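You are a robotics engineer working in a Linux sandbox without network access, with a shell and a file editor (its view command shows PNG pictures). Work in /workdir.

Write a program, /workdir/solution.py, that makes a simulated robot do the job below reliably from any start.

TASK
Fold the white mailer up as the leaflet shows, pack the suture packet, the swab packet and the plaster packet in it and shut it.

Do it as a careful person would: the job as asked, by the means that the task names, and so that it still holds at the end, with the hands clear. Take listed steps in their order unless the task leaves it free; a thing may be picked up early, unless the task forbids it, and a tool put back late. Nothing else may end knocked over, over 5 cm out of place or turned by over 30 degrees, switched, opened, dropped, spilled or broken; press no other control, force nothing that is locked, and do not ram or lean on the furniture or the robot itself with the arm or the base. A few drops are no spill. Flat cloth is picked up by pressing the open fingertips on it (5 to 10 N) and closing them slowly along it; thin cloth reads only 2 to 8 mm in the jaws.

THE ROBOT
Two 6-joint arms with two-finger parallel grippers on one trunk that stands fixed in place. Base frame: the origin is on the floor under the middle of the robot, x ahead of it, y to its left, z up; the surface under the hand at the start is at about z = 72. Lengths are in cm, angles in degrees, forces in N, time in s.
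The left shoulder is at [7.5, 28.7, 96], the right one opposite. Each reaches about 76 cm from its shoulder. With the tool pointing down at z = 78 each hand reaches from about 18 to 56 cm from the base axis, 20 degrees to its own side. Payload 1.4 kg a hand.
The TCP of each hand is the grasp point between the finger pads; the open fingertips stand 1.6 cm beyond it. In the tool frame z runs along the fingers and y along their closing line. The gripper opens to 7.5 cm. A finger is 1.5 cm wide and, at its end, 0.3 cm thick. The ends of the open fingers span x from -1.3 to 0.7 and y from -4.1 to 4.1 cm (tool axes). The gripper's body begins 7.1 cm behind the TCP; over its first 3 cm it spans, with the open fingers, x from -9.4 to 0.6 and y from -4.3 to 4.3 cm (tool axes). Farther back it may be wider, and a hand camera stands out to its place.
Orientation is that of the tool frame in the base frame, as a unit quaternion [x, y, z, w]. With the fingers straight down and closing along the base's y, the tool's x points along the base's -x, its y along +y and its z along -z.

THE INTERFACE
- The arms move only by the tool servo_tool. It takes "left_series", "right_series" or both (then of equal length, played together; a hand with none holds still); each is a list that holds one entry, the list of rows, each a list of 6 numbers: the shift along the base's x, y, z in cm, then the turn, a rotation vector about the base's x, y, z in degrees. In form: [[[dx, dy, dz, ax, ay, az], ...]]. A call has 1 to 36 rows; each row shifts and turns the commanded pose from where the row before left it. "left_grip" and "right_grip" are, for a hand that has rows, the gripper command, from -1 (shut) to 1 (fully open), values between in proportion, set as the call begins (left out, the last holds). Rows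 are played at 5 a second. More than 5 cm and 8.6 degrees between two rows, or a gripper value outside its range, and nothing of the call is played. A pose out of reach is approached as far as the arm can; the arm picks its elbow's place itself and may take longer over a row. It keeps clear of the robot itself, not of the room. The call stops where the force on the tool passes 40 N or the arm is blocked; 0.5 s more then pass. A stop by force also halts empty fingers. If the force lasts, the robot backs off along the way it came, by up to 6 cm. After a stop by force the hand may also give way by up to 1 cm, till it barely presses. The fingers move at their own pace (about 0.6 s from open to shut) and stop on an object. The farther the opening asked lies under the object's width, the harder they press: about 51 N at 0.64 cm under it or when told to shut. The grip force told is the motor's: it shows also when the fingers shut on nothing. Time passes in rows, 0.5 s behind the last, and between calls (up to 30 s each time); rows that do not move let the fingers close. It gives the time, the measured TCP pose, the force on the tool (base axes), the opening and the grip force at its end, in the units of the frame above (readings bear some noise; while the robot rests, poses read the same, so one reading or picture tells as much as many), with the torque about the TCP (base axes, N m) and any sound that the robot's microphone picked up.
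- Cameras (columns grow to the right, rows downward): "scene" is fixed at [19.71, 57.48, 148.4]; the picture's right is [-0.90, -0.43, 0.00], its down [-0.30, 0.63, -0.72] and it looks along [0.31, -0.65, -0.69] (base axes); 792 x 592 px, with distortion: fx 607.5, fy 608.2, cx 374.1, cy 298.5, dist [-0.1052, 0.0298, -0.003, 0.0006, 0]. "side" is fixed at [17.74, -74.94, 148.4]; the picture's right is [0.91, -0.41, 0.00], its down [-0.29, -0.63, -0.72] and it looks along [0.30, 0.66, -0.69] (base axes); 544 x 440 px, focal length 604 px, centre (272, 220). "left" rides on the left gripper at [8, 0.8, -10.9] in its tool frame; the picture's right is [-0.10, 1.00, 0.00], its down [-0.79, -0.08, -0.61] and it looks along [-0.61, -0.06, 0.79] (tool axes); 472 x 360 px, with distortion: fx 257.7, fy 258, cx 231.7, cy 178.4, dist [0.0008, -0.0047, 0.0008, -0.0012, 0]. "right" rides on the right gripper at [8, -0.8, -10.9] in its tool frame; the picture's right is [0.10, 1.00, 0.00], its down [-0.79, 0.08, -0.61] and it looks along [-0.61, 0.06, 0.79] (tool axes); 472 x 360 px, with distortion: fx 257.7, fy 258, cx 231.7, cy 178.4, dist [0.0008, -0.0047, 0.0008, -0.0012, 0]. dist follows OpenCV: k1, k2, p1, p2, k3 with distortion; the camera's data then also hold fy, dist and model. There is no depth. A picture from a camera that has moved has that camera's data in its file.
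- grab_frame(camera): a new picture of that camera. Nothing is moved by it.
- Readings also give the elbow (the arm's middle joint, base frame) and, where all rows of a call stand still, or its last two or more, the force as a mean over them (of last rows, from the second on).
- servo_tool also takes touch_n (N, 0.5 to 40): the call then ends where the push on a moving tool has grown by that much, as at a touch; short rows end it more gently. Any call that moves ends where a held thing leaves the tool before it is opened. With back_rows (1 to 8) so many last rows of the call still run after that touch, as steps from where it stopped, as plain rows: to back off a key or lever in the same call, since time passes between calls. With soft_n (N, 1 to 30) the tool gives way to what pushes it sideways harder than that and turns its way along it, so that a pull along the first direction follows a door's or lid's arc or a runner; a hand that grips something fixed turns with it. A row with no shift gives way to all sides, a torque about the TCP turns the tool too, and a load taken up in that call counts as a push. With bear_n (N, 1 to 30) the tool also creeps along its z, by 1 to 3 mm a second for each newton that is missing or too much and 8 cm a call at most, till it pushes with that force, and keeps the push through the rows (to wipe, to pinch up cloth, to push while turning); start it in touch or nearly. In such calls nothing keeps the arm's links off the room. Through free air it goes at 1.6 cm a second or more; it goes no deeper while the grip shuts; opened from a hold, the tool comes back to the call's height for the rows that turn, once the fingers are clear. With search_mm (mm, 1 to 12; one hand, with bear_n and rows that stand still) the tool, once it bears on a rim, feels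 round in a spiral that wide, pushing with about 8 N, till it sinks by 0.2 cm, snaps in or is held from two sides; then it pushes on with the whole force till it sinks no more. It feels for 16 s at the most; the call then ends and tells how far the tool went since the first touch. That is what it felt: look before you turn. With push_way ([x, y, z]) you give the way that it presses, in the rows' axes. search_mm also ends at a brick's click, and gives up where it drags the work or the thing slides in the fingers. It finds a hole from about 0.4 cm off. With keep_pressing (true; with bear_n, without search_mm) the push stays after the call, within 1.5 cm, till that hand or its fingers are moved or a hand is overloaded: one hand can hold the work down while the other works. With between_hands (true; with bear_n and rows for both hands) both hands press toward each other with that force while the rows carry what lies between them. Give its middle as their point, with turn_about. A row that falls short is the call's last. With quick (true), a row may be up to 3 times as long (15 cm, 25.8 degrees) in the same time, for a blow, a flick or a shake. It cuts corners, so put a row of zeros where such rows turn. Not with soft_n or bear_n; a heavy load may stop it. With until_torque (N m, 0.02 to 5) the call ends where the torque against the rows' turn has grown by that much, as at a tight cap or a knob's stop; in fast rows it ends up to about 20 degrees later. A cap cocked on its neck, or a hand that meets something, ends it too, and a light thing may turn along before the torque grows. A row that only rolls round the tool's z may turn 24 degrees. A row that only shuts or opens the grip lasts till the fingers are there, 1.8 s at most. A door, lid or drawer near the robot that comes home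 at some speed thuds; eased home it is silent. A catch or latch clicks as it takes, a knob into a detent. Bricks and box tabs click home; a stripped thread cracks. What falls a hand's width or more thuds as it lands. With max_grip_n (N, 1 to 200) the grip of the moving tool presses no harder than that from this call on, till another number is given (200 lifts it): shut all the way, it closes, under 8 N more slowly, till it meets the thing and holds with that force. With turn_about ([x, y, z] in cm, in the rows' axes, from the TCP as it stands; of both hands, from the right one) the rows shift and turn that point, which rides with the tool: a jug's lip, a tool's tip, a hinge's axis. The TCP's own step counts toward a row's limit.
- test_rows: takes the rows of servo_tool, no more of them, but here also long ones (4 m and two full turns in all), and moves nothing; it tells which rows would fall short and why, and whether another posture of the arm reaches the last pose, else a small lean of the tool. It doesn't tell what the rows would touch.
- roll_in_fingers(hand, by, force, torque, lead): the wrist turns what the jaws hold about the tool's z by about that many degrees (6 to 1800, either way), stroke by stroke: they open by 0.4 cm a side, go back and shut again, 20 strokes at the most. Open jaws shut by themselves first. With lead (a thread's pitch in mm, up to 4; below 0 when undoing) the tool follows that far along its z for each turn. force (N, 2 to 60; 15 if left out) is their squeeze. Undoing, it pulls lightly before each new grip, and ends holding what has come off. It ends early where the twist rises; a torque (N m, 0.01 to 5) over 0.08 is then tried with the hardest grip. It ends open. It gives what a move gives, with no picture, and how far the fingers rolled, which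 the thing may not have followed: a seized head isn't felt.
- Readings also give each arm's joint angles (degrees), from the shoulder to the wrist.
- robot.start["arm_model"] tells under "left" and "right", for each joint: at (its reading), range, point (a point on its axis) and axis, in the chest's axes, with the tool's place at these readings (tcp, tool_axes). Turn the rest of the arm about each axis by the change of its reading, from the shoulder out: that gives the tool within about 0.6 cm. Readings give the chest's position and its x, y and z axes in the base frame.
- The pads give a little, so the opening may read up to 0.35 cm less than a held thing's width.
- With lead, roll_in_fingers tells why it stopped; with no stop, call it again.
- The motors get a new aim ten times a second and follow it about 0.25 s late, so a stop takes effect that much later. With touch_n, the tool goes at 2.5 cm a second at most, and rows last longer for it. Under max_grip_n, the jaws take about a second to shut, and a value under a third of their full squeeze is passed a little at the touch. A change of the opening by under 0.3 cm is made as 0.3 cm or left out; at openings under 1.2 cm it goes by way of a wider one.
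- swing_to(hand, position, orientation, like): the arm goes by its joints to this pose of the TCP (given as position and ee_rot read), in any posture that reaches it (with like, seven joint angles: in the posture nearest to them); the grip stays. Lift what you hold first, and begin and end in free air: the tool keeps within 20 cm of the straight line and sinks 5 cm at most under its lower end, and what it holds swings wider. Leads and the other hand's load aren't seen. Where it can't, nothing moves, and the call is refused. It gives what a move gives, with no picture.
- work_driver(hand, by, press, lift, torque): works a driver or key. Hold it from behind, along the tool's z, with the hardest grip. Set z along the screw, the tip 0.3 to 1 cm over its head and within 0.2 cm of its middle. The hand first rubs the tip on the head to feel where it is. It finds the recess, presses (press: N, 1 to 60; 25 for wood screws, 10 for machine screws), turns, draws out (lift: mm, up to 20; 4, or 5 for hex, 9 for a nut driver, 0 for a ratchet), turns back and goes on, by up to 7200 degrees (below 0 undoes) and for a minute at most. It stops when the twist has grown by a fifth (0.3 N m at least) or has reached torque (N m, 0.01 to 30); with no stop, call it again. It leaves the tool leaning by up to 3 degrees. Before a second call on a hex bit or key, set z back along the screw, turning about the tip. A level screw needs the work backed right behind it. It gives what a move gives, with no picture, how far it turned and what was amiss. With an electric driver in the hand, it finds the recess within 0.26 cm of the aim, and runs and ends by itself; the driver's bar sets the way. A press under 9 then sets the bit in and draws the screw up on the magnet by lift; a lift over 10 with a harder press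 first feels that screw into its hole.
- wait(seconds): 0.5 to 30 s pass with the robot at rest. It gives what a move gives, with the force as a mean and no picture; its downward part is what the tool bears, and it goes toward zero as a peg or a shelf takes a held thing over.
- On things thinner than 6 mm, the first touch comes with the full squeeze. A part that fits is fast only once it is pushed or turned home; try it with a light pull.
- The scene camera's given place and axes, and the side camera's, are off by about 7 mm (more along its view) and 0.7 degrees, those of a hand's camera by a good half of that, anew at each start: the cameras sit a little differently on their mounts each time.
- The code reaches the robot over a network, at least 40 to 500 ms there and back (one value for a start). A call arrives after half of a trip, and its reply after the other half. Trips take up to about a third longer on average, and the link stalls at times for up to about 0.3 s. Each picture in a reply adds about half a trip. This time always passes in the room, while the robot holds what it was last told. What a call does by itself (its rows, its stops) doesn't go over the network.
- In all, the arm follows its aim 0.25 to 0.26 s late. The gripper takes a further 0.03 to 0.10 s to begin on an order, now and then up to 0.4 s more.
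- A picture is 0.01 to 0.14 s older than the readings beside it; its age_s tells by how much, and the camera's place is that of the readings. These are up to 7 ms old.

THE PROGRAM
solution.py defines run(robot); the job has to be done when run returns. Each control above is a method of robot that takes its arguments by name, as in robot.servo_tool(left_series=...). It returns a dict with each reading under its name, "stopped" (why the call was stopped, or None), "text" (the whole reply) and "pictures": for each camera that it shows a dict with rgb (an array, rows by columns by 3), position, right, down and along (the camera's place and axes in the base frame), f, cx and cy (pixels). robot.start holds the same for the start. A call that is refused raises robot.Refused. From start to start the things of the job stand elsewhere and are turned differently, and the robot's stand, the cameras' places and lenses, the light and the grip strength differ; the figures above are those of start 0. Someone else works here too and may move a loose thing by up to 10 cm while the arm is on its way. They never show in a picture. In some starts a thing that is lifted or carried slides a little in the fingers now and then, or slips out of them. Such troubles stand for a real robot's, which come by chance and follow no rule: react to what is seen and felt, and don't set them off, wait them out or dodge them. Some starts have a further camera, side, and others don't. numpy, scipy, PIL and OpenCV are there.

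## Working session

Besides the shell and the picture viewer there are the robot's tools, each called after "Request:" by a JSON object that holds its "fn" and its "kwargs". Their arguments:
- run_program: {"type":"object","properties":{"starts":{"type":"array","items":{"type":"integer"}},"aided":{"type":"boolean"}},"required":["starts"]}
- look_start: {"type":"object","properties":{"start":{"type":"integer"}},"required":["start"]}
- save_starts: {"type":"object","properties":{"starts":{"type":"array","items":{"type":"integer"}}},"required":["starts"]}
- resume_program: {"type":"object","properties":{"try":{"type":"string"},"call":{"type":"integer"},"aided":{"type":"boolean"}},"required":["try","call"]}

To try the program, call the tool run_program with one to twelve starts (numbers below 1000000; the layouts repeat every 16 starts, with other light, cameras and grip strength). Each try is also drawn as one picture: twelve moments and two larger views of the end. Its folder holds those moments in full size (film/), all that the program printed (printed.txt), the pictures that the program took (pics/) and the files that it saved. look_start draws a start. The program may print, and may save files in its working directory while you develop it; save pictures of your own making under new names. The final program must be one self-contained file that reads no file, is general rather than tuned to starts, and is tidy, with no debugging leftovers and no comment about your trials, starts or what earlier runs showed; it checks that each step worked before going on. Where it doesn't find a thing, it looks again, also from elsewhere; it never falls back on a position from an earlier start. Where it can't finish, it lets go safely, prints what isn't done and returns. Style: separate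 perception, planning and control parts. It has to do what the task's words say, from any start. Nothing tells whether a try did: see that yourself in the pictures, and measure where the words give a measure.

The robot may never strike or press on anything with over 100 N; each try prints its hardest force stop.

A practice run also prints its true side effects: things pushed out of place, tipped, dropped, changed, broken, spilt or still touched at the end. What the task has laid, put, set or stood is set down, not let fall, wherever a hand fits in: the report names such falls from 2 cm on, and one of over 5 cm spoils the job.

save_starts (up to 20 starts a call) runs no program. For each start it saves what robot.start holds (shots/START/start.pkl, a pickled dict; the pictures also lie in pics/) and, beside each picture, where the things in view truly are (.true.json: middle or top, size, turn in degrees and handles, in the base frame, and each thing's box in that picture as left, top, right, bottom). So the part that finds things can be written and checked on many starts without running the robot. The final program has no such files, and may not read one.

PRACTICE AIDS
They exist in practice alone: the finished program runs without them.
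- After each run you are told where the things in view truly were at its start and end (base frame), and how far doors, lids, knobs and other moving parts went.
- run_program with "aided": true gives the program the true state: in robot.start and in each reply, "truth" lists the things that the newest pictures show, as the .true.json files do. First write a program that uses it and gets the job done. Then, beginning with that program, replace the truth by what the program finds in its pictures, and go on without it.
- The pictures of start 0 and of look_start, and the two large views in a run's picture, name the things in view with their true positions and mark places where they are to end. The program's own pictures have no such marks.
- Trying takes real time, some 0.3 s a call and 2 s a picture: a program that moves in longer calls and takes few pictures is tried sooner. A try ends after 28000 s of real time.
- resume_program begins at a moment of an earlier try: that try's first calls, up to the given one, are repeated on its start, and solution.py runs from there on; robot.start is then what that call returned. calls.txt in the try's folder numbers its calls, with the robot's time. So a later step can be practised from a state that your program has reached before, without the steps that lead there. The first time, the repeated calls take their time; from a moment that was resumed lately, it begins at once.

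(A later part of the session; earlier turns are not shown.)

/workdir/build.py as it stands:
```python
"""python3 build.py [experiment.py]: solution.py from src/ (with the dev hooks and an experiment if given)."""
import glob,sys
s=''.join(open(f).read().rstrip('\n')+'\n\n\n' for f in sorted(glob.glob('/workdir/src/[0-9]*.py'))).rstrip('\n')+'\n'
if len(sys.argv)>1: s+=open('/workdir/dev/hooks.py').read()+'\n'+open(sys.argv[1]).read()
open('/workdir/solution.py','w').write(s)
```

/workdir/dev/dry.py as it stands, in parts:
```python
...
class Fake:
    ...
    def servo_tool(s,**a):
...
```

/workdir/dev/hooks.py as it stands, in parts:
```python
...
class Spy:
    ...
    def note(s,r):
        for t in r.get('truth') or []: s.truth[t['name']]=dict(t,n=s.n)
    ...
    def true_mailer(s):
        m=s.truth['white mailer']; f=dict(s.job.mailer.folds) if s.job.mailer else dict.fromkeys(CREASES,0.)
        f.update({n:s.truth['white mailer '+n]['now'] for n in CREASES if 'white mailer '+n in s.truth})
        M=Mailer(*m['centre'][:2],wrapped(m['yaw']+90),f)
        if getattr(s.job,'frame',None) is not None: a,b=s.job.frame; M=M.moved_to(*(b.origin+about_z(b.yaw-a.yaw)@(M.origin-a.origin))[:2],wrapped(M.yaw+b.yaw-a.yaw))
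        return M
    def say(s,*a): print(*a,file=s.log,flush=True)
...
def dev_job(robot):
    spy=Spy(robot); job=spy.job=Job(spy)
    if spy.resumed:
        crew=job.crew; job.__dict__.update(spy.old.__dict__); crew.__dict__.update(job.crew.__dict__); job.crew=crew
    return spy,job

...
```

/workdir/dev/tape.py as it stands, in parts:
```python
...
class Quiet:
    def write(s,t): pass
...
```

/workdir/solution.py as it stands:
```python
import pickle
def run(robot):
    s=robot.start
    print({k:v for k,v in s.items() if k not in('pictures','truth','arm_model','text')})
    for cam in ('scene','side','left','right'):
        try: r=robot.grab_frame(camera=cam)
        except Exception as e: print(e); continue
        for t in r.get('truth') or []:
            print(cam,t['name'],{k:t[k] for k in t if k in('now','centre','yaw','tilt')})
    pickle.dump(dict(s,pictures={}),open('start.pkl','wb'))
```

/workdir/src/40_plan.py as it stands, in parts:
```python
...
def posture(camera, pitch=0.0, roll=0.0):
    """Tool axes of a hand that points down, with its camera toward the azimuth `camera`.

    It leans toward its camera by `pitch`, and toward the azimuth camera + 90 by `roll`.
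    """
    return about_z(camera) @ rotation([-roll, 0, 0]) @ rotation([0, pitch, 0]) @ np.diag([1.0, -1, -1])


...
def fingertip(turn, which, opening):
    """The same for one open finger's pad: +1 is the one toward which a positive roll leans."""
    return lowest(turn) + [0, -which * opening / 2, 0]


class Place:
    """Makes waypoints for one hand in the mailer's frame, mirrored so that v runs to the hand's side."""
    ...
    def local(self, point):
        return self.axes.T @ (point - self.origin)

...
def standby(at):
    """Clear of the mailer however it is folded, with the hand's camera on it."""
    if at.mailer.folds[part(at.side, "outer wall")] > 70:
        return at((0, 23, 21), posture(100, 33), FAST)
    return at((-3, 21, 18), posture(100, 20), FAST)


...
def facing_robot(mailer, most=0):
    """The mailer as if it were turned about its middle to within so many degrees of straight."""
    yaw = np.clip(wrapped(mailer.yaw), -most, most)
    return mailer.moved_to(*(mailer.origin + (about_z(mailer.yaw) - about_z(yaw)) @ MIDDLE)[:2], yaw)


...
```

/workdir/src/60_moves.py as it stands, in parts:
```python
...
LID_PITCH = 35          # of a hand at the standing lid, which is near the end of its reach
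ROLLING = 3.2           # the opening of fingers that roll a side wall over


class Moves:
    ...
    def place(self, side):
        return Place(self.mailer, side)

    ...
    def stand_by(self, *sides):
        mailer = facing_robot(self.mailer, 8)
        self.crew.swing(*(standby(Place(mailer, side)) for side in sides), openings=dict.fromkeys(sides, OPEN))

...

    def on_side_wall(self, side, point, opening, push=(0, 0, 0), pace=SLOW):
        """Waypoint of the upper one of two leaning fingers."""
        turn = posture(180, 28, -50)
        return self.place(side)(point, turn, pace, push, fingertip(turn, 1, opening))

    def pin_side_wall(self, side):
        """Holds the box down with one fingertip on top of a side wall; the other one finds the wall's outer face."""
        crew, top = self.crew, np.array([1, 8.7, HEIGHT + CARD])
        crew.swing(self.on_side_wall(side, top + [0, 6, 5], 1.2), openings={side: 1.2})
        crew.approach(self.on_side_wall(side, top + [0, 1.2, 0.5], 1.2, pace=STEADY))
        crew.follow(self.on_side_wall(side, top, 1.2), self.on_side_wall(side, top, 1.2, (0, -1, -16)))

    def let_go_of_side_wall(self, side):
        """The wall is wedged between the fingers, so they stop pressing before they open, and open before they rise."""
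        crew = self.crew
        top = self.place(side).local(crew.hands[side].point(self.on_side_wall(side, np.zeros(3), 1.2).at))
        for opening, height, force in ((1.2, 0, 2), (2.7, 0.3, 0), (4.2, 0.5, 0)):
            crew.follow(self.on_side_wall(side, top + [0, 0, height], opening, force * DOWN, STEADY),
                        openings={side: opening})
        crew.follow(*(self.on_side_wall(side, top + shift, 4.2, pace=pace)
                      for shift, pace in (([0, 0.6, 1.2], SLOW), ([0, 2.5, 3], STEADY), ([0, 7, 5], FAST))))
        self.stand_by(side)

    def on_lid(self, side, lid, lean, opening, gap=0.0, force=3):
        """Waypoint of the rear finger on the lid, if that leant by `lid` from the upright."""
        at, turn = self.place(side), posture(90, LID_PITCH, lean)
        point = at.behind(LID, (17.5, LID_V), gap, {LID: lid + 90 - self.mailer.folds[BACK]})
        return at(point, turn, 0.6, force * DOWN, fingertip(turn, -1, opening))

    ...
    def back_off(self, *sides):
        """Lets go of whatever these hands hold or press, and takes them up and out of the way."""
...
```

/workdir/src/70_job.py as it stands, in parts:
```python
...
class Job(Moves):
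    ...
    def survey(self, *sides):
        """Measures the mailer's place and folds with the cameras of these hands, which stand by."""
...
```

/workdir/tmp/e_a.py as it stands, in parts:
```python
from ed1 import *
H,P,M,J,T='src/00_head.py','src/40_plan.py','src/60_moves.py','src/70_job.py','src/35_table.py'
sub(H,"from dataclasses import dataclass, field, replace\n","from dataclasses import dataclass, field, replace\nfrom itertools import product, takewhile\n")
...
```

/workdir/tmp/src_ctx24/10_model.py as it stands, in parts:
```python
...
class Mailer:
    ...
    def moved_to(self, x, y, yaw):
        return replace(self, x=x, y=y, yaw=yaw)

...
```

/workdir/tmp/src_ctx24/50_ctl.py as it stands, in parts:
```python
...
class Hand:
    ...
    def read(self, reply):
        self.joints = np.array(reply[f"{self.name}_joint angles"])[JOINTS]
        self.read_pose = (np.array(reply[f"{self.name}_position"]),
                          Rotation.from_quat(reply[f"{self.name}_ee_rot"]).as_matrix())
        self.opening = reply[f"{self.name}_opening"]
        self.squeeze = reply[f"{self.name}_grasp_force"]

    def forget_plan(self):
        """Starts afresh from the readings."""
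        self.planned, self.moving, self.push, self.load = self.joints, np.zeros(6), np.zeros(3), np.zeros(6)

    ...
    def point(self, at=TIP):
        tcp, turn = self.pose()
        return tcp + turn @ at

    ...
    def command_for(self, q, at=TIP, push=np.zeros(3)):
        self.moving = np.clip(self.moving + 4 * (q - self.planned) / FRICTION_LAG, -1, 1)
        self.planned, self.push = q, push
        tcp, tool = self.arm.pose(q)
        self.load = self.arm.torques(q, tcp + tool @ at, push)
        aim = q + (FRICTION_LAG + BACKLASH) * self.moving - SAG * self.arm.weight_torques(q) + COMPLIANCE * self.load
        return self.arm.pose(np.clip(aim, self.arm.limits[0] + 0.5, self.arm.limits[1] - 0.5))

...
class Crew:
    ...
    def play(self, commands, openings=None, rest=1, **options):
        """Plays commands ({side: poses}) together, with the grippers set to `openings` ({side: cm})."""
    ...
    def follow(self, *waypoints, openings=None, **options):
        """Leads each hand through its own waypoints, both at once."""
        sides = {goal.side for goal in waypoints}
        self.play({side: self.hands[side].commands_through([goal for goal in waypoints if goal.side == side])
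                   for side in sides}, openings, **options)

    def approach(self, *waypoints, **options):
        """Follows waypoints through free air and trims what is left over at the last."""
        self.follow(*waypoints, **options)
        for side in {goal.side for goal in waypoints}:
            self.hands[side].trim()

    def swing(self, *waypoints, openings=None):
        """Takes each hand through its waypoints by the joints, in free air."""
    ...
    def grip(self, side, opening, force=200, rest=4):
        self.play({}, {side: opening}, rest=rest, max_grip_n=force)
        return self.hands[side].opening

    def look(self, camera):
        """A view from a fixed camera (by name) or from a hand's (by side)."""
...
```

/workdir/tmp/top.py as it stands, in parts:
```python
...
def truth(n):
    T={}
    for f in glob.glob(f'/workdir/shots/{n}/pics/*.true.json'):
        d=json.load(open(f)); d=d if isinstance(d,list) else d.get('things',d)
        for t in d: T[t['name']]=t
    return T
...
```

```bash
cd /workdir; python3 - <<'EOF'
import re,glob,collections
for key in ('<stroke_side_wall','<pin_side_wall','<let_go_of_side_wall'):
    c=collections.Counter(); odd=[]
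    for r in sorted(glob.glob('/workdir/runs/06[2-9]_*')+glob.glob('/workdir/runs/07[0-4]_*')):
        try: L=open(r+'/log.txt').read().split('\n')
        except: continue
        for l in L:
            if key in l and (key!='<stroke_side_wall' or 'grip<' in l) and (m:=re.search(r'op([\d.]+) g(\d+)',l)):
                c[int(m[2])]+=1
                if int(m[2])>17 and 'stroke' not in key: odd.append(r[-12:]+' '+l[:140])
    print(key,sorted(c.items())); print(*odd,sep='\n')
EOF
```

```text
<stroke_side_wall [(6, 2), (7, 7), (8, 31), (9, 52), (10, 35), (11, 17), (12, 16), (13, 6), (14, 4), (15, 3), (16, 3), (17, 5), (18, 9), (19, 19), (20, 11), (21, 12), (22, 11), (23, 11), (24, 11), (25, 12), (26, 10), (27, 1), (28, 6), (29, 8), (30, 14), (31, 22), (32, 20), (33, 12), (34, 10), (35, 7), (36, 1), (37, 1), (45, 1), (46, 1), (47, 2), (48, 2), (50, 1), (51, 1)]

<pin_side_wall [(4, 1), (5, 14), (6, 13), (7, 3), (8, 14), (9, 12), (10, 7), (11, 2), (12, 2), (15, 4), (16, 4), (52, 2)]
062_start136 483 t1149 follow<pin_side_wall box 41.8 0.5 -3 T2 | Rtop=95 Rin=85 | r [0.8 8.8 6.6] F[  4  -3 -19] op1.0 g52
071_start152 480 t1237 follow<pin_side_wall box 42.5 0.1 -1 T2 | Rtop=95 Rin=85 | r [0.6 8.8 6.6] F[  4  -2 -19] op1.0 g52
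<let_go_of_side_wall [(1, 3), (2, 2), (3, 1), (4, 2), (6, 5), (7, 7), (8, 5), (9, 9), (10, 9), (11, 5), (12, 2), (14, 1), (15, 7), (16, 2)]
```

```bash
cd /workdir; grep -B3 -A22 "^483 t" runs/062_start136/log.txt | cut -c1-170; grep -B3 -A22 "^480 t" runs/071_start152/log.txt | cut -c1-170; grep -h "follow<pin_side_wall" runs/06[2-9]_*/log.txt runs/07[0-4]_*/log.txt | sed 's/.*| r //' | cut -c1-48 | sort | awk '{printf "%s; ",$0}' | tr -s ' '
```

```text
480 MARK folding the tuck flap
481 t1144 swing<pin_side_wall box 41.7 0.2 -3 |  | r [ 1.2 15.3 11. ] F[-1 -1 -2] op1.2
482 t1146 follow<approach box 41.7 0.2 -3 |  | r [0.9 9.9 7.1] F[ 3 -1 -3] op1.2
483 t1149 follow<pin_side_wall box 41.8 0.5 -3 T2 | Rtop=95 Rin=85 | r [0.8 8.8 6.6] F[  4  -3 -19] op1.0 g52
484 t1151 swing<hold_lid box 41.9 0.5 -3 T2 |  | l [ 5.4 14.7 20.5] F[ 5 -1  1] op5.0
485 t1153 follow<approach box 41.9 0.5 -3 |  | l [ 5.3 11.2 20.4] F[ 5 -1  1] op5.0
486 t1156 follow<hold_lid box 41.9 0.5 -3 |  | l [ 5.5  1.9 18.6] F[ 0  0 -2] op5.0
487 t1159 grip<hold_lid box 41.9 0.5 -3 |  | l [ 5.5  1.9 18.2] F[ 1 -2 -2] op0.2 g52
488 t1160 follow<hold_lid box 41.9 0.5 -3 |  | l [ 5.4  1.8 18.1] F[  1  -3 -10] op0.2 g52
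489 t1167 follow<bend_tuck_flap box 42.0 0.5 -3 | back=85 lid=-17 tuck=105 | l [ 8.1  1.9 16.2] F[ 0 -1 -1] op0.2 g52
490 t1170 follow<bend_tuck_flap box 42.2 0.5 -2 | lid=-7 tuck=63 | l [ 5.7  2.2 17.3] F[ 0 -1  0] op0.2 g52
491 t1172 follow<bend_tuck_flap box 42.1 0.4 -2 | lid=38 tuck=33 | l [-2.9  2.3 14.7] F[-2  0 -6] op0.2 g51
492 t1174 follow<let_go_of_lid box 42.1 -0.0 -3 | lid=15 tuck=54 | l [ 0.8  2.3 16.8] F[1 1 1] op0.2 g52
493 t1176 grip<let_go_of_lid box 42.1 -0.0 -3 |  | l [ 0.9  2.2 17.1] F[1 0 2] op4.5
494 t1178 follow<let_go_of_lid box 42.1 -0.0 -3 | back=91 | l [-1.8 16.4 17.7] F[-1  1  4] op4.5
495 t1184 swing<let_go_of_lid box 42.1 -0.0 -3 |  | l [-2.3 19.3 20.8] F[4 1 1] op4.5
496 t1186 swing<stand_by box 42.1 -0.0 -3 |  | l [-0.6 23.3 20.9] F[5 1 2] op7.5
497 t1188 follow<let_go_of_side_wall box 42.1 -0.0 -3 |  | r [-3.2 10.9  1.2] F[ 1 -3 -6] op1.2
498 t1189 follow<let_go_of_side_wall box 42.1 -0.0 -3 |  | r [-3.1 10.2  2.3] F[ 1  0 -6] op2.7
499 t1190 follow<let_go_of_side_wall box 42.2 0.4 -4 |  | r [-3.1 10.   3.4] F[ 3  1 -7] op4.1
500 t1192 follow<let_go_of_side_wall box 42.2 0.4 -4 |  | r [-1.9 17.9  6.6] F[1 2 1] op4.2
501 t1196 swing<stand_by box 42.2 0.4 -4 |  | r [ 0.  23.1 21.3] F[ 0 -1  3] op7.5
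502 t0 look<survey box 42.2 0.4 -4 | 
503 t0 look<survey box 42.2 0.4 -4 | 
503 SEEN 2v 0.9s 0.87/630 d -0.15 0.11 -0.2  
504 t1202 swing<pin_side_wall box 42.2 0.4 -4 |  | r [ 1.1 15.2 11. ] F[-1 -1 -2] op1.2
477 MARK folding the tuck flap
478 t1232 swing<pin_side_wall box 42.4 -0.2 -1 |  | r [ 1.2 15.1 11.1] F[-1 -1 -2] op1.2
479 t1234 follow<approach box 42.4 -0.2 -1 |  | r [0.8 9.7 7.2] F[ 3 -2 -2] op1.2
480 t1237 follow<pin_side_wall box 42.5 0.1 -1 T2 | Rtop=95 Rin=85 | r [0.6 8.8 6.6] F[  4  -2 -19] op1.0 g52
481 t1239 swing<hold_lid box 42.5 0.1 -1 T2 |  | l [ 5.4 14.8 20.4] F[ 6 -1  1] op5.0
482 t1241 follow<approach box 42.5 0.1 -1 T2 |  | l [ 5.8 11.2 20.6] F[ 1 -1  0] op5.0
483 t1244 follow<hold_lid box 42.5 0.1 -1 T2 |  | l [ 5.2  1.9 18.5] F[ 1  0 -2] op5.0
484 t1247 grip<hold_lid box 42.5 0.2 -1 T2 |  | l [ 5.2  1.8 18.2] F[ 0 -2 -2] op0.2 g52
485 t1248 follow<hold_lid box 42.5 0.2 -1 T2 |  | l [ 5.2  1.8 18.1] F[ 5 -4 -7] op0.2 g52
486 t1255 follow<bend_tuck_flap box 42.6 0.1 -1 T2 | back=85 lid=-13 tuck=102 | l [ 7.7  2.1 16.5] F[ 0 -3  0] op0.2 g52
487 t1258 follow<bend_tuck_flap box 42.6 0.1 -1 | back=88 lid=-4 tuck=62 | l [ 5.7  2.3 17.5] F[ 1 -2  0] op0.2 g53
488 t1261 follow<bend_tuck_flap box 42.6 0.1 -1 | back=91 lid=40 tuck=31 | l [-3.   2.4 14.6] F[-1 -2 -6] op0.2 g52
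489 t1263 follow<let_go_of_lid box 42.5 0.1 -0 | lid=17 tuck=53 | l [ 0.9  2.3 16.7] F[ 2 -2  1] op0.2 g52
490 t1264 grip<let_go_of_lid box 42.5 0.1 -0 |  | l [ 1.   1.9 17.1] F[0 0 2] op4.5
491 t1267 follow<let_go_of_lid box 42.6 0.2 -0 |  | l [-1.5 16.  17.4] F[-2  2  2] op4.5
492 t1273 swing<let_go_of_lid box 42.6 0.2 -0 |  | l [-2.  18.9 20.7] F[5 0 2] op4.5
493 t1275 swing<stand_by box 42.6 0.2 -0 |  | l [-0.2 22.9 20.9] F[6 1 1] op7.5
494 t1277 follow<let_go_of_side_wall box 42.6 0.9 -0 | Rtop=93 | r [0.7 9.7 6.3] F[ 1 -1 -1] op1.2
495 t1278 follow<let_go_of_side_wall box 42.6 0.9 -0 |  | r [0.7 9.3 7.1] F[-1  0 -1] op2.7
496 t1279 follow<let_go_of_side_wall box 42.6 0.9 -0 |  | r [0.5 9.3 7.2] F[-1  0 -2] op4.2
497 t1282 follow<let_go_of_side_wall box 42.6 0.9 -0 |  | r [ 0.8 16.4 12. ] F[1 1 2] op4.2
498 t1286 swing<stand_by box 42.6 0.9 -0 |  | r [-0.8 24.  21.1] F[0 0 2] op7.5
499 t0 look<survey box 42.6 0.9 -0 | 
500 t0 look<survey box 42.6 0.9 -0 | 
500 SEEN 2v 1.2s 0.88/732 d -0.01 0.35 0.5  
501 t1292 swing<pin_side_wall box 42.6 0.9 -0 |  | r [ 1.5 14.9 11. ] F[ 0 -1 -2] op1.2
[0.4 8.5 6.7] F[ 1 -2 -17] op1.4 g6 stops so f; [0.6 8.4 6.6] F[ 3 -6 -19] op1.3 g16; [0.6 8.4 6.8] F[ 2 -1 -16] op1.3 g7 stops so f; [0.6 8.5 6.6] F[ 2 -4 -19] op1.3 g5 stops so f; [0.6 8.5 6.7] F[ 1 -2 -17] op1.3 g5 stops so f; [0.6 8.6 6.7] F[ 5 -4 -20] op1.3 g8; [0.6 8.7 6.6] F[ 2 -4 -16] op1.3 g5; [0.6 8.7 6.6] F[ 3 -5 -18] op1.3 g5; [0.6 8.8 6.6] F[ 4 -2 -19] op1.0 g52; [0.6 8.9 6.9] F[ 4 -4 -20] op1.4 g6 stops so f; [0.7 8.5 6.6] F[ 2 -3 -18] op1.3 g7; [0.7 8.5 6.6] F[ 3 -5 -19] op1.3 g8 stops so f; [0.7 8.5 6.6] F[ 4 -4 -17] op1.3 g8; [0.7 8.5 6.7] F[ 2 -2 -18] op1.4 g8; [0.7 8.5 6.7] F[ 3 -3 -19] op1.3 g9 stops so f; [0.7 8.5 6.8] F[ 1 -3 -17] op1.3 g8; [0.7 8.5 6.9] F[ 0 -2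 -16] op1.3 g5 stops so f; [0.7 8.6 6.5] F[ 3 -3 -18] op1.3 g6; [0.7 8.6 6.7] F[ 1 -4 -17] op1.3 g8; [0.7 8.6 6.7] F[ 2 -5 -18] op1.3 g10; [0.7 8.6 6.7] F[ 3 -2 -18] op1.4 g16; [0.7 8.6 6.8] F[ 5 -5 -23] op1.3 g6 stops so f; [0.7 8.7 6.6] F[ 3 -3 -18] op1.4 g10 stops so ; [0.7 8.7 6.7] F[ 3 -6 -20] op1.3 g6 stops so f; [0.7 8.8 6.6] F[ 2 -5 -18] op1.3 g4; [0.7 8.9 6.6] F[ 3 -3 -18] op1.2 g6 stops so f; [0.7 8.9 6.7] F[ 5 -6 -22] op1.3 g6 stops so f; [0.8 8.5 6.6] F[ 4 -3 -19] op1.4 g8 stops so f; [0.8 8.5 6.7] F[ 1 -2 -17] op1.4 g9; [0.8 8.5 6.8] F[ 3 -5 -20] op1.3 g15; [0.8 8.6 6.6] F[ 2 -4 -19] op1.3 g9; [0.8 8.6 6.6] F[ 4 -4 -19] op1.4 g9; [0.8 8.6 6.7] F[ 3 -3 -18] op1.3 g8; [0.8 8.6 6.7] F[ 3 -4 -19] op1.3 g5 stops so f; [0.8 8.6 6.7] F[ 3 -5 -18] op1.3 g9; [0.8 8.6 6.7] F[ 3 -5 -20] op1.3 g10; [0.8 8.6 6.7] F[ 6 -6 -18] op1.3 g16 stops so ; [0.8 8.6 6.8] F[ 3 -3 -18] op1.3 g9; [0.8 8.7 6.6] F[ 4 -3 -18] op1.3 g15; [0.8 8.7 6.7] F[ 2 -2 -17] op1.4 g10 stops so ; [0.8 8.7 6.7] F[ 2 -3 -18] op1.3 g5; [0.8 8.7 6.8] F[ 6 -6 -22] op1.3 g11 stops so ; [0.8 8.7 6.9] F[ 3 -6 -19] op1.3 g6; [0.8 8.8 6.6] F[ 4 -3 -19] op1.0 g52; [0.8 8.8 6.6] F[ 4 -5 -20] op1.3 g6; [0.8 8.9 6.7] F[ 2 -1 -16] op1.2 g12; [0.8 8.9 6.8] F[ 2 -2 -15] op1.3 g6; [0.9 8.3 6.7] F[ 3 -4 -18] op1.3 g15; [0.9 8.5 6.9] F[ 2 -5 -17] op1.3 g7; [0.9 8.6 6.6] F[ 2 -3 -17] op1.3 g5; [0.9 8.6 6.6] F[ 2 -4 -18] op1.4 g8; [0.9 8.6 6.6] F[ 3 -3 -17] op1.3 g10; [0.9 8.6 6.7] F[ 0 -3 -16] op1.3 g5; [0.9 8.6 6.7] F[ 2 -3 -16] op1.3 g5; [0.9 8.6 6.7] F[ 4 -4 -19] op1.4 g10 stops so ; [0.9 8.6 6.7] F[ 4 -4 -20] op1.3 g9; [0.9 8.6 6.8] F[ 2 -3 -16] op1.3 g8; [0.9 8.6 6.8] F[ 2 -3 -17] op1.3 g11; [0.9 8.6 6.8] F[ 4 -4 -19] op1.3 g10; [0.9 8.6 6.8] F[ 4 -5 -19] op1.3 g9; [0.9 8.7 6.6] F[ 3 -4 -17] op1.3 g8 stops so f; [0.9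 8.7 6.8] F[ 2 -2 -16] op1.4 g8 stops so f; [0.9 8.7 6.8] F[ 4 -3 -17] op1.3 g6; [0.9 8.8 6.6] F[ 3 -4 -18] op1.3 g12; [0.9 8.8 6.6] F[ 3 -4 -18] op1.4 g16; [0.9 8.8 6.7] F[ 2 -3 -17] op1.3 g5; [0.9 8.9 6.7] F[ 6 -4 -20] op1.2 g15; [0.9 9. 6.6] F[ 3 -6 -19] op1.3 g5 stops so f; [0.9 9.2 6.7] F[ 4 -7 -22] op1.3 g6 stops so f; [1. 8.6 6.6] F[ 1 -3 -17] op1.3 g8 stops so f; [1. 8.6 6.8] F[ 4 -2 -18] op1.4 g9; [1. 8.7 6.8] F[ 2 -5 -18] op1.3 g9 stops so f; [1. 8.8 6.6] F[ 3 -5 -19] op1.3 g5 stops so f; [1.1 8.6 6.7] F[ 2 -4 -18] op1.3 g9; [1.1 8.6 6.7] F[ 4 -3 -19] op1.4 g9; [1.1 8.6 6.8] F[ 3 -5 -18] op1.2 g5; [1.1 8.6 6.9] F[ 5 -5 -20] op1.3 g6; [1.1 8.9 6.6] F[ 2 -2 -15] op1.3 g8; 
```

```bash
cd /workdir; echo "074_start176 522 x #" > dev/resume.txt; cat > dev/e10.py <<'EOF'
def resync(spy,job):
    crew=job.crew; s=spy.robot.start
    for side,h in crew.hands.items():
        h.read(s); h.forget_plan()
        h.command=h.command_for(h.joints,TIP,np.array([0,1,-16.]) if side==RIGHT else np.array([0,0,-9.]))
    spy.note(s); crew.look('scene'); crew.look(LEFT); job.mailer=spy.true_mailer(); job.stirred={}
def free(spy,job):
    crew=job.crew
    job.back_off(LEFT)
    job.let_go_of_side_wall(RIGHT)
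    for _ in range(3): crew.approach(*(standby(Place(facing_robot(job.mailer,8),s)) for s in SIDES))
    job.survey(*SIDES)
def trial(spy,job,dv,dz,pin,label):
    crew=job.crew; M=spy.true_mailer()
    job.mailer=M; top=np.array([1,8.7+dv,HEIGHT+CARD+dz]); spy.say('----',label,dv,dz)
    try:
        pin(job,RIGHT,top); crew.play({},{},rest=0) if 0 else None
        h=crew.hands[RIGHT]; T=spy.true_mailer()
        print(label,dv,dz,'tilt',spy.truth['white mailer']['tilt'],'op',h.opening,'g',h.squeeze,'at',Place(M,RIGHT).local(h.point(job.on_side_wall(RIGHT,top,1.2).at)),'moved',T.pose-M.pose)
    except Trouble as e: print(label,dv,dz,e)
    side=RIGHT
    top = job.place(side).local(crew.hands[side].point(job.on_side_wall(side, np.zeros(3), 1.2).at))
    for opening, height, force in ((1.2, 0, 2), (2.7, 0.3, 0), (4.2, 0.5, 0)):
        crew.follow(job.on_side_wall(side, top + [0, 0, height], opening, force * DOWN, STEADY), openings={side: opening}, max_grip_n=200)
    crew.follow(*(job.on_side_wall(side, top + shift, 4.2, pace=pace) for shift, pace in (([0, 0.6, 1.2], SLOW), ([0, 2.5, 3], STEADY), ([0, 7, 5], FAST))))
def old_pin(self,side,top):
    crew=self.crew
    crew.swing(self.on_side_wall(side, top + [0, 6, 5], 1.2), openings={side: 1.2})
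    crew.approach(self.on_side_wall(side, top + [0, 1.2, 0.5], 1.2, pace=STEADY))
    crew.follow(self.on_side_wall(side, top, 1.2), self.on_side_wall(side, top, 1.2, (0, -1, -16)))
def run(robot):
    spy,job=dev_job(robot); crew=job.crew; resync(spy,job); h=crew.hands[RIGHT]
    r=spy.servo_tool(right_series=[[[0]*6]*4],max_grip_n=20); print('cap only',r['right_opening'],r['right_grasp_force'])
    r=spy.servo_tool(right_series=[[[0]*6]*4],right_grip=2*1.2/7.5-1); print('regrip',r['right_opening'],r['right_grasp_force'])
    r=spy.servo_tool(right_series=[[[0]*6]*2],max_grip_n=200); print('uncap',r['right_opening'],r['right_grasp_force'])
    free(spy,job)
    for dv,dz in ((0,0),(-.4,0),(-.8,0),(.4,0),(.8,0),(0,.4),(0,-.4),(-.4,.4),(.4,.4),(-.4,-.4)):
        trial(spy,job,dv,dz,old_pin,'old')
EOF
python3 build.py dev/e10.py; python3 -c "import ast;ast.parse(open('solution.py').read())"
```

```text
(no output)
```

Request:
{"fn": "resume_program", "kwargs": {"try": "073_start176", "call": 516, "aided": true}}

```text
start 176: the program ran to its end; ended at 1450 s after 92 calls; force stops 0; side effects: none; picture: runs/076_start176/film.png
truly, at the start (base frame, cm): white mailer middle [43.9, -9.8, 72.1], turned -96.0 degrees; suture packet middle [37.3, 21.8, 72.8], turned -168.0 degrees; white mailer inside top [44.3, -9.9, 72.3], turned -96.0 degrees; swab packet middle [52.5, 19.5, 72.8], turned -168.0 degrees; plaster packet middle [55.4, -38.9, 72.8], turned -78.0 degrees; white mailer left front ear middle [36.9, 2.4, 72.1], turned to -0.0 degrees (shut 90.0, open 0.0); white mailer left inner wall middle [46.1, 9.5, 72.1], turned to 0.0 degrees (shut 90.0, open 0.0); white mailer left wall top middle [45.7, 6.1, 72.1], turned to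 0.0 degrees (shut 90.0, open 0.0); white mailer right front ear middle [34.3, -20.2, 72.1], turned to -0.0 degrees (shut 90.0, open 0.0); white mailer front wall middle [35.5, -8.9, 72.1], turned to 0.0 degrees (shut 90.0, open 0.0); white mailer left outer wall middle [45.4, 2.6, 72.1], turned to -0.0 degrees (shut 90.0, open 0.0); white mailer right outer wall middle [42.5, -22.3, 72.1], turned to -0.0 degrees (shut 90.0, open 0.0); white mailer right wall top middle [42.1, -25.7, 72.1], turned to 0.0 degrees (shut 90.0, open 0.0); white mailer right inner wall middle [41.8, -29.1, 72.1], turned to 0.0 degrees (shut 90.0, open 0.0); white mailer left back ear middle [53.6, 0.5, 72.1], turned to 0.0 degrees (shut 90.0, open 0.0); white mailer right back ear middle [51.0, -22.1, 72.1], turned to 0.0 degrees (shut 90.0, open 0.0)
truly, at the end (base frame, cm): white mailer middle [44.9, 28.4, 72.1], turned -85.0 degrees; suture packet middle [47.3, 24.9, 73.1], turned 94.0 degrees; white mailer inside top [45.3, 28.4, 72.3], turned -85.0 degrees; swab packet middle [46.5, 23.6, 74.7], turned 94.0 degrees; plaster packet middle [46.0, 24.3, 76.3], turned 95.0 degrees; white mailer tuck flap middle [42.7, 28.2, 87.1], turned to 76.4 degrees (shut 90.0, open 0.0); white mailer right wall top middle [45.6, 19.4, 78.4], turned to 93.7 degrees (shut 90.0, open 0.0); white mailer right lid wing middle [46.4, 20.4, 82.1], turned to 92.4 degrees (shut 90.0, open 0.0); white mailer right outer wall middle [45.7, 19.1, 75.3], turned to 89.6 degrees (shut 90.0, open 0.0); white mailer right inner wall middle [45.6, 19.8, 75.3], turned to 85.6 degrees (shut 90.0, open 0.0); white mailer right front ear middle [42.6, 19.2, 75.2], turned to 89.5 degrees (shut 90.0, open 0.0); white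 mailer lid middle [47.8, 28.6, 83.1], turned to 26.8 degrees (shut 90.0, open 0.0); white mailer left lid wing middle [45.1, 36.6, 82.1], turned to 91.0 degrees (shut 90.0, open 0.0); white mailer front wall middle [39.5, 28.0, 75.3], turned to 89.6 degrees (shut 90.0, open 0.0); white mailer back wall middle [50.3, 28.8, 75.3], turned to 90.6 degrees (shut 90.0, open 0.0); white mailer left wall top middle [44.2, 37.4, 78.5], turned to 81.4 degrees (shut 90.0, open 0.0)
truly, parts that move: white mailer left front ear turns from 90 (shut) to 0 (open) degrees: -0 at the start, -0 to 89.5 on the way, 89.5 at the end; white mailer left inner wall turns from 90 (shut) to 0 (open) degrees: 0 at the start, 0 to 97.9 on the way, 97.9 at the end; white mailer left wall top turns from 90 (shut) to 0 (open) degrees: 0 at the start, 0 to 81.4 on the way, 81.4 at the end; white mailer right front ear turns from 90 (shut) to 0 (open) degrees: -0 at the start, -0 to 90.1 on the way, 89.5 at the end; white mailer front wall turns from 90 (shut) to 0 (open) degrees: 0 at the start, 0 to 89.6 on the way, 89.6 at the end; white mailer left outer wall turns from 90 (shut) to 0 (open) degrees: -0 at the start, -0 to 89.6 on the way, 89.6 at the end; white mailer right outer wall turns from 90 (shut) to 0 (open) degrees: -0 at the start, -0 to 90.4 on the way, 89.6 at the end; white mailer right wall top turns from 90 (shut) to 0 (open) degrees: 0 at the start, 0 to 95.1 on the way, 93.7 at the end
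cap only 1.04 51.4
regrip 1.04 51.3
uncap 1.04 51.0
old 0 0 tilt 0 op 1.36 g 18.8 at [1.  8.5 6.7] moved [0.  0.1 1. ]
old -0.4 0 tilt 0 op 1.32 g 13.9 at [1.1 8.2 6.7] moved [0.1 0.4 0. ]
old -0.8 0 stopped in row 9 (right hand): the arm was blocked; the commanded pose is now the measured one
old 0.4 0 stopped in row 11 (right hand): the arm was blocked (hand on something outside); the commanded pose is now the measured one
old 0.8 0 tilt 0 op 1.08 g 0.1 at [-0.8 11.7  1.5] moved [0. 0. 0.]
old 0 0.4 stopped in row 11 (right hand): the arm was blocked; the commanded pose is now the measured one
old 0 -0.4 tilt 0 op 1.16 g 0.0 at [-0.5 10.7  1.5] moved [0.2 1.  0. ]
old -0.4 0.4 stopped in row 11 (right hand): the arm was blocked; the commanded pose is now the measured one
old 0.4 0.4 stopped in row 11 (right hand): the arm was blocked (hand on something outside); the commanded pose is now the measured one
old -0.4 -0.4 stopped in row 11 (right hand): the arm was blocked (hand on something outside); the commanded pose is now the measured one
```

```bash
cd /workdir; cut -c1-190 runs/076_start176/log.txt | head -75
```

```text
523 t0 look<resync box 43.4 -0.3 -2 | front=90 back=91 lid=51 tuck=131 Lfe=90 Lbe=90 Lout=90 Ltop=81 Lin=98 Lwing=93 Rfe=90 Rbe=90 Rout=90 Rtop=95 Rin=85 Rwing=92
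524 t0 look<resync box 43.4 -0.3 -2 | 
525 t1270 <module><_run_code box 43.4 -0.3 -2 |  | r [1.3 9.2 6.3] F[  3  -5 -20] op1.0 g51 stops so far:1
526 t1272 <module><_run_code box 43.4 -0.3 -2 |  | r [1.3 9.2 6.3] F[  4  -5 -20] op1.0 g51 stops so far:1
527 t1273 <module><_run_code box 43.4 -0.3 -2 |  | r [1.3 9.2 6.3] F[  4  -6 -20] op1.0 g51 stops so far:1
528 t1275 follow<back_off box 43.4 -0.3 -2 | lid=47 tuck=112 | l [-1.6 -2.3  8.4] F[ 1 -1 -2] op6.9 g2 stops so far:1
529 t1277 follow<back_off box 43.4 -0.2 -2 | lid=36 tuck=78 | l [-2.8 -1.1 11.6] F[-4  3  1] op6.9 stops so far:1
530 t1278 follow<back_off box 43.4 -0.2 -2 | lid=32 | l [-3.2 -0.8 13.3] F[0 1 2] op6.9 stops so far:1
531 t1281 swing<stand_by box 43.4 -0.2 -2 | lid=22 | l [-1.3 22.5 19.8] F[1 0 2] op7.5 stops so far:1
532 t1283 follow<let_go_of_side_wall box 43.4 3.6 2 |  | r [ 0.3 12.6  6.3] F[-2 -1  0] op1.2 stops so far:1
533 t1284 follow<let_go_of_side_wall box 43.4 3.6 2 |  | r [ 0.5 12.4  6.8] F[ 0  0 -2] op2.7 stops so far:1
534 t1285 follow<let_go_of_side_wall box 43.4 3.6 2 |  | r [ 0.3 12.3  6.7] F[-1  0 -2] op4.2 stops so far:1
535 t1288 follow<let_go_of_side_wall box 43.4 3.6 2 |  | r [ 0.5 19.4 11.7] F[0 1 2] op4.2 stops so far:1
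536 t1292 swing<stand_by box 43.4 3.6 2 |  | r [-1.3 26.7 20.8] F[1 0 2] op7.5 stops so far:1
537 t1293 follow<approach box 43.4 3.6 2 |  | l [ 0.7 18.7 20.5] F[ 0 -1  2] op7.5 | r [-1.6 26.7 20.8] F[-1  1  1] op7.5 stops so far:1
538 t1294 follow<approach box 43.4 3.6 2 |  | l [ 0.9 18.7 20.8] F[0 0 3] op7.5 | r [-1.9 26.9 20.8] F[ 1 -1  2] op7.5 stops so far:1
539 t1296 follow<approach box 43.4 3.6 2 |  | l [ 1.4 18.8 21.2] F[1 0 1] op7.5 | r [-1.8 26.9 21. ] F[2 0 2] op7.5 stops so far:1
540 t0 look<survey box 43.4 3.6 2 | 
541 t0 look<survey box 43.4 3.6 2 | 
---- old 0 0
542 t1310 swing<old_pin box 43.4 3.6 2 |  | r [ 1.4 15.3 11.1] F[-1 -1 -2] op1.2 stops so far:1
543 t1312 follow<approach box 43.4 3.6 2 |  | r [1.1 9.9 7.3] F[ 2 -1 -2] op1.2 stops so far:1
544 t1315 follow<old_pin box 43.4 3.7 3 |  | r [0.8 8.6 6.7] F[  5  -5 -19] op1.4 g19 stops so far:1
545 t1317 follow<trial box 43.9 6.8 3 | lid=25 | r [ 0.8 11.9  6.3] F[ 1 -1 -1] op1.2 stopped:stopped in row 4 (right hand): the held thing left the tool; the commanded pose is now the measu
546 t1318 follow<trial box 43.9 6.8 3 |  | r [ 0.8 11.9  6.2] F[ 0 -1 -1] op1.2 stops so far:1
547 t1319 follow<trial box 43.9 6.8 3 |  | r [ 0.5 11.6  6.9] F[-1  1 -2] op2.6 stops so far:1
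548 t1321 follow<trial box 43.9 6.8 3 |  | r [ 0.1 11.7  7.1] F[ 0  1 -2] op4.2 stops so far:1
549 t1323 follow<trial box 43.9 6.8 3 |  | r [ 0.2 18.8 11.8] F[0 1 2] op4.2 stops so far:1
---- old -0.4 0
550 t1325 swing<old_pin box 43.9 6.8 3 |  | r [ 1.4 14.6 11.5] F[ 4 -1 -1] op1.2 stops so far:1
551 t1327 follow<approach box 43.9 6.8 3 |  | r [0.9 9.6 7.1] F[ 3 -2 -2] op1.2 stops so far:1
552 t1330 follow<old_pin box 44.0 7.2 3 |  | r [1.  8.6 6.7] F[  4  -6 -20] op1.3 g14 stops so far:1
553 t1332 follow<trial box 45.2 17.2 -4 |  | r [ 1.6 18.6  6.1] F[ 2  0 -2] op1.2 stopped:stopped in row 4 (right hand): the held thing left the tool; the commanded pose is now the measured 
554 t1333 follow<trial box 45.1 17.3 -4 |  | r [ 1.7 18.6  6.1] F[ 0 -1 -1] op1.2 stops so far:1
555 t1334 follow<trial box 45.1 17.3 -4 |  | r [ 1.6 18.6  6.6] F[-1  0 -2] op2.6 stops so far:1
556 t1336 follow<trial box 45.1 17.3 -4 |  | r [ 1.4 18.6  7.1] F[-1  1 -2] op4.2 stops so far:1
557 t1338 follow<trial box 45.1 17.3 -4 |  | r [ 2.6 25.5 11.7] F[-3  1  3] op4.2 stops so far:1
---- old -0.8 0
558 t1340 swing<old_pin box 45.1 17.3 -4 |  | r [ 1.2 14.3 11.3] F[ 2 -1 -2] op1.2 stops so far:1
559 t1343 follow<approach box 45.1 17.3 -4 |  | r [1.1 9.3 7.1] F[ 2 -3 -2] op1.2 stops so far:1
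560 t1346 follow<old_pin box 45.4 18.3 -4 |  | r [1.2 8.5 7.2] F[-1  0 -2] op1.3 g12 stopped:stopped in row 9 (right hand): the arm was blocked; the commanded pose is now the measured one st
561 t1348 follow<trial box 45.9 22.1 -1 |  | r [-0.  13.   5.9] F[ 0 -1  0] op1.2 stopped:stopped in row 2 (right hand): the held thing left the tool; the commanded pose is now the measured 
562 t1349 follow<trial box 45.9 22.1 -1 |  | r [-0.  12.9  5.9] F[ 0 -1  0] op1.2 stops so far:2
563 t1350 follow<trial box 45.9 22.1 -1 |  | r [ 0.1 12.7  6.5] F[-2  2  1] op2.7 stops so far:2
564 t1351 follow<trial box 45.9 22.1 -1 |  | r [ 0.2 12.5  7.2] F[-1  2 -1] op4.2 stops so far:2
565 t1354 follow<trial box 45.9 22.1 -1 |  | r [ 0.1 19.7 11.4] F[-3  2  2] op4.2 stops so far:2
---- old 0.4 0
566 t1355 swing<old_pin box 45.9 22.1 -1 |  | r [ 1.5 15.5 11.5] F[ 3 -3  0] op1.2 stops so far:2
567 t1358 follow<approach box 45.9 22.1 -1 |  | r [ 1.  10.4  7.1] F[ 3 -2 -3] op1.2 stops so far:2
568 t1361 follow<old_pin box 46.0 22.3 -1 |  | r [2.  9.2 7.2] F[ 0  0 -1] op1.2 g1 stopped:stopped in row 11 (right hand): the arm was blocked (hand on something outside); the commanded pos
569 t1362 follow<trial box 46.0 22.3 -1 | Rtop=93 | r [2.1 9.5 6.6] F[ 4 -4 -4] op1.2 g1 stops so far:3
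570 t1363 follow<trial box 46.0 22.4 -1 |  | r [1.8 9.4 6.8] F[-1  2 -2] op2.8 stops so far:3
571 t1364 follow<trial box 46.0 22.4 -1 |  | r [1.6 9.7 6.6] F[ 0  0 -2] op4.2 stops so far:3
572 t1367 follow<trial box 46.0 22.4 -1 |  | r [ 1.7 16.9 10.8] F[-3  2  2] op4.2 stops so far:3
---- old 0.8 0
573 t1368 swing<old_pin box 46.0 22.4 -1 |  | r [ 1.1 16.  11.1] F[ 1 -1  2] op1.2 stops so far:3
574 t1371 follow<approach box 46.0 22.4 -1 |  | r [ 0.9 11.1  6.8] F[ 3 -3 -2] op1.2 stops so far:3
575 t1374 follow<old_pin box 46.0 22.4 -1 |  | r [-0.8 11.7  1.5] F[  0  -3 -14] op1.1 stops so far:3
576 t1376 follow<trial box 46.0 22.4 -1 |  | r [-1.  11.9  1.3] F[ 0  0 -5] op1.1 stops so far:3
577 t1377 follow<trial box 46.0 22.4 -1 |  | r [-1.  11.1  2.4] F[ 1  1 -2] op2.7 stops so far:3
578 t1378 follow<trial box 46.0 22.4 -1 |  | r [-1.1 10.4  3.6] F[ 1  3 -3] op4.2 stops so far:3
579 t1381 follow<trial box 46.0 22.4 -1 |  | r [-0.7 18.8  6.4] F[-2  2  3] op4.2 stops so far:3
---- old 0 0.4
580 t1383 swing<old_pin box 46.0 22.4 -1 |  | r [ 1.4 15.4 11.7] F[ 1 -1  1] op1.2 stops so far:3
581 t1385 follow<approach box 46.0 22.4 -1 |  | r [ 0.9 10.   7.4] F[ 2 -3 -1] op1.2 stops so far:3
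582 t1389 follow<old_pin box 46.1 22.5 -1 |  | r [1.1 8.4 7.2] F[ 0 -1 -3] op1.4 g17 stopped:stopped in row 11 (right hand): the arm was blocked; the commanded pose is now the measured one s
583 t1390 follow<trial box 46.1 22.5 -1 |  | r [1.1 8.7 6.6] F[ 3 -1 -3] op1.3 g16 stops so far:4
584 t1391 follow<trial box 46.0 22.5 -2 |  | r [1.  8.7 6.5] F[-1  3  0] op2.7 stops so far:4
585 t1392 follow<trial box 46.0 22.6 -1 |  | r [0.6 8.8 6.7] F[-1  2 -2] op4.2 stops so far:4
586 t1395 follow<trial box 46.0 22.2 -1 |  | r [ 1.  15.8 10.7] F[-3  2  2] op4.2 stops so far:4
---- old 0 -0.4
587 t1396 swing<old_pin box 46.0 22.2 -1 |  | r [ 1.1 15.4 10.3] F[ 1 -1  2] op1.2 stops so far:4
588 t1399 follow<approach box 46.0 22.2 -1 |  | r [ 0.9 10.2  6.5] F[ 4 -3 -2] op1.2 stops so far:4
589 t1402 follow<old_pin box 46.2 23.2 -1 |  | r [-0.7 11.7  1.5] F[  1  -5 -16] op1.2 stops so far:4
590 t1404 follow<trial box 46.2 23.2 -1 |  | r [-0.8 11.9  1.3] F[ 0  0 -4] op1.2 stops so far:4
```

```bash
cd /workdir; cp -r src tmp/src_ctx25a; cat > tmp/ed2.py <<'EOF'
from ed1 import *
s=open('src/60_moves.py').read()
a=s.index('    def on_side_wall('); b=s.index('    def on_lid(')
s=s[:a]+'''    def on_side_wall(self, side, point, opening, push=(0, 0, 0), pace=SLOW):
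        """Waypoint of the upper one of two leaning fingers."""
        turn = posture(180, 28, -58)
        return self.place(side)(point, turn, pace, push, fingertip(turn, 1, opening))

    def pin_side_wall(self, side):
        """Holds the box down with one fingertip on top of a side wall; the other one finds the wall's outer face.

        That one then stands off, since the least squeeze on the wall's corner would twist or flick the box.
        """
        crew, top, push = self.crew, np.array([1, 8.65, HEIGHT + CARD]), (0, -1.5, -16)
        crew.swing(self.on_side_wall(side, top + [0, 6, 5], 1.2), openings={side: 1.2})
        crew.approach(self.on_side_wall(side, top + [0, 1.6, 0.6], 1.2, pace=STEADY))
        crew.follow(self.on_side_wall(side, top + [0, 0, 0.5], 1.2), self.on_side_wall(side, top, 1.2),
                    self.on_side_wall(side, top, 1.2, 11 * DOWN), rest=0)
        crew.follow(self.on_side_wall(side, top, STANDING_OFF, push), openings={side: STANDING_OFF})

    def let_go_of_side_wall(self, side):
        crew = self.crew
        top = self.place(side).local(crew.hands[side].point(self.on_side_wall(side, np.zeros(3), STANDING_OFF).at))
        crew.follow(self.on_side_wall(side, top, STANDING_OFF, 3 * DOWN, STEADY))
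        crew.follow(*(self.on_side_wall(side, top + shift, 3.2, pace=pace) for shift, pace in (
            ([0, 0.2, 0.6], SLOW), ([0, 0.8, 1.2], SLOW), ([0, 2.5, 3], STEADY), ([0, 7, 5], FAST))),
                    openings={side: 3.2})
        self.stand_by(side)

'''+s[b:]
s=s.replace('''roll a side wall over
''','''roll a side wall over
STANDING_OFF = 2.0      # ... and of those of which only one touches it
''',1)
open('src/60_moves.py','w').write(s)
EOF
PYTHONPATH=tmp python3 tmp/ed2.py; cat > dev/e10.py <<'EOF'
def resync(spy,job):
    crew=job.crew; s=spy.robot.start
    for side,h in crew.hands.items():
        h.read(s); h.forget_plan()
        h.command=h.command_for(h.joints,TIP,np.array([0,1,-16.]) if side==RIGHT else np.array([0,0,-9.]))
    spy.note(s); crew.look('scene'); crew.look(LEFT); job.mailer=spy.true_mailer(); job.stirred={}
def free(spy,job):
    crew=job.crew
    crew.grip(RIGHT,2.0)
    job.let_go_of_side_wall(RIGHT)
    job.back_off(LEFT)
    for _ in range(2): crew.approach(*(standby(Place(facing_robot(job.mailer,8),s)) for s in SIDES))
_sb=Job.stand_by
def trial(spy,job,side,dv,dz):
    crew=job.crew; M=spy.true_mailer(); global HEIGHT
    job.mailer=M.moved_to(M.x,M.y+side*dv,M.yaw); spy.say('----',side,dv,dz); H=HEIGHT; HEIGHT=H+dz; h=crew.hands[side]
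    try:
        job.pin_side_wall(side); T=spy.true_mailer()
        print(side,dv,dz,'tilt',spy.truth['white mailer']['tilt'],'op',h.opening,'g',h.squeeze,'at',Place(T,side).local(h.point(job.on_side_wall(side,np.zeros(3),h.opening).at)),'moved',T.pose-M.pose,end=' ')
    except Trouble as e: print(side,dv,dz,e); T=spy.true_mailer()
    HEIGHT=H; job.stand_by=lambda *a:0
    job.let_go_of_side_wall(side); print('release',spy.true_mailer().pose-T.pose); del job.stand_by
def run(robot):
    spy,job=dev_job(robot); crew=job.crew; resync(spy,job); h=crew.hands[RIGHT]
    free(spy,job)
    for dv,dz in ((0,0),(-.4,0),(.4,0),(0,.35),(0,-.35),(.4,.3),(.4,-.3),(-.4,.3),(-.4,-.3),(0,0)):
        trial(spy,job,RIGHT,dv,dz)
EOF
python3 build.py dev/e10.py
```

```text
(no output)
```

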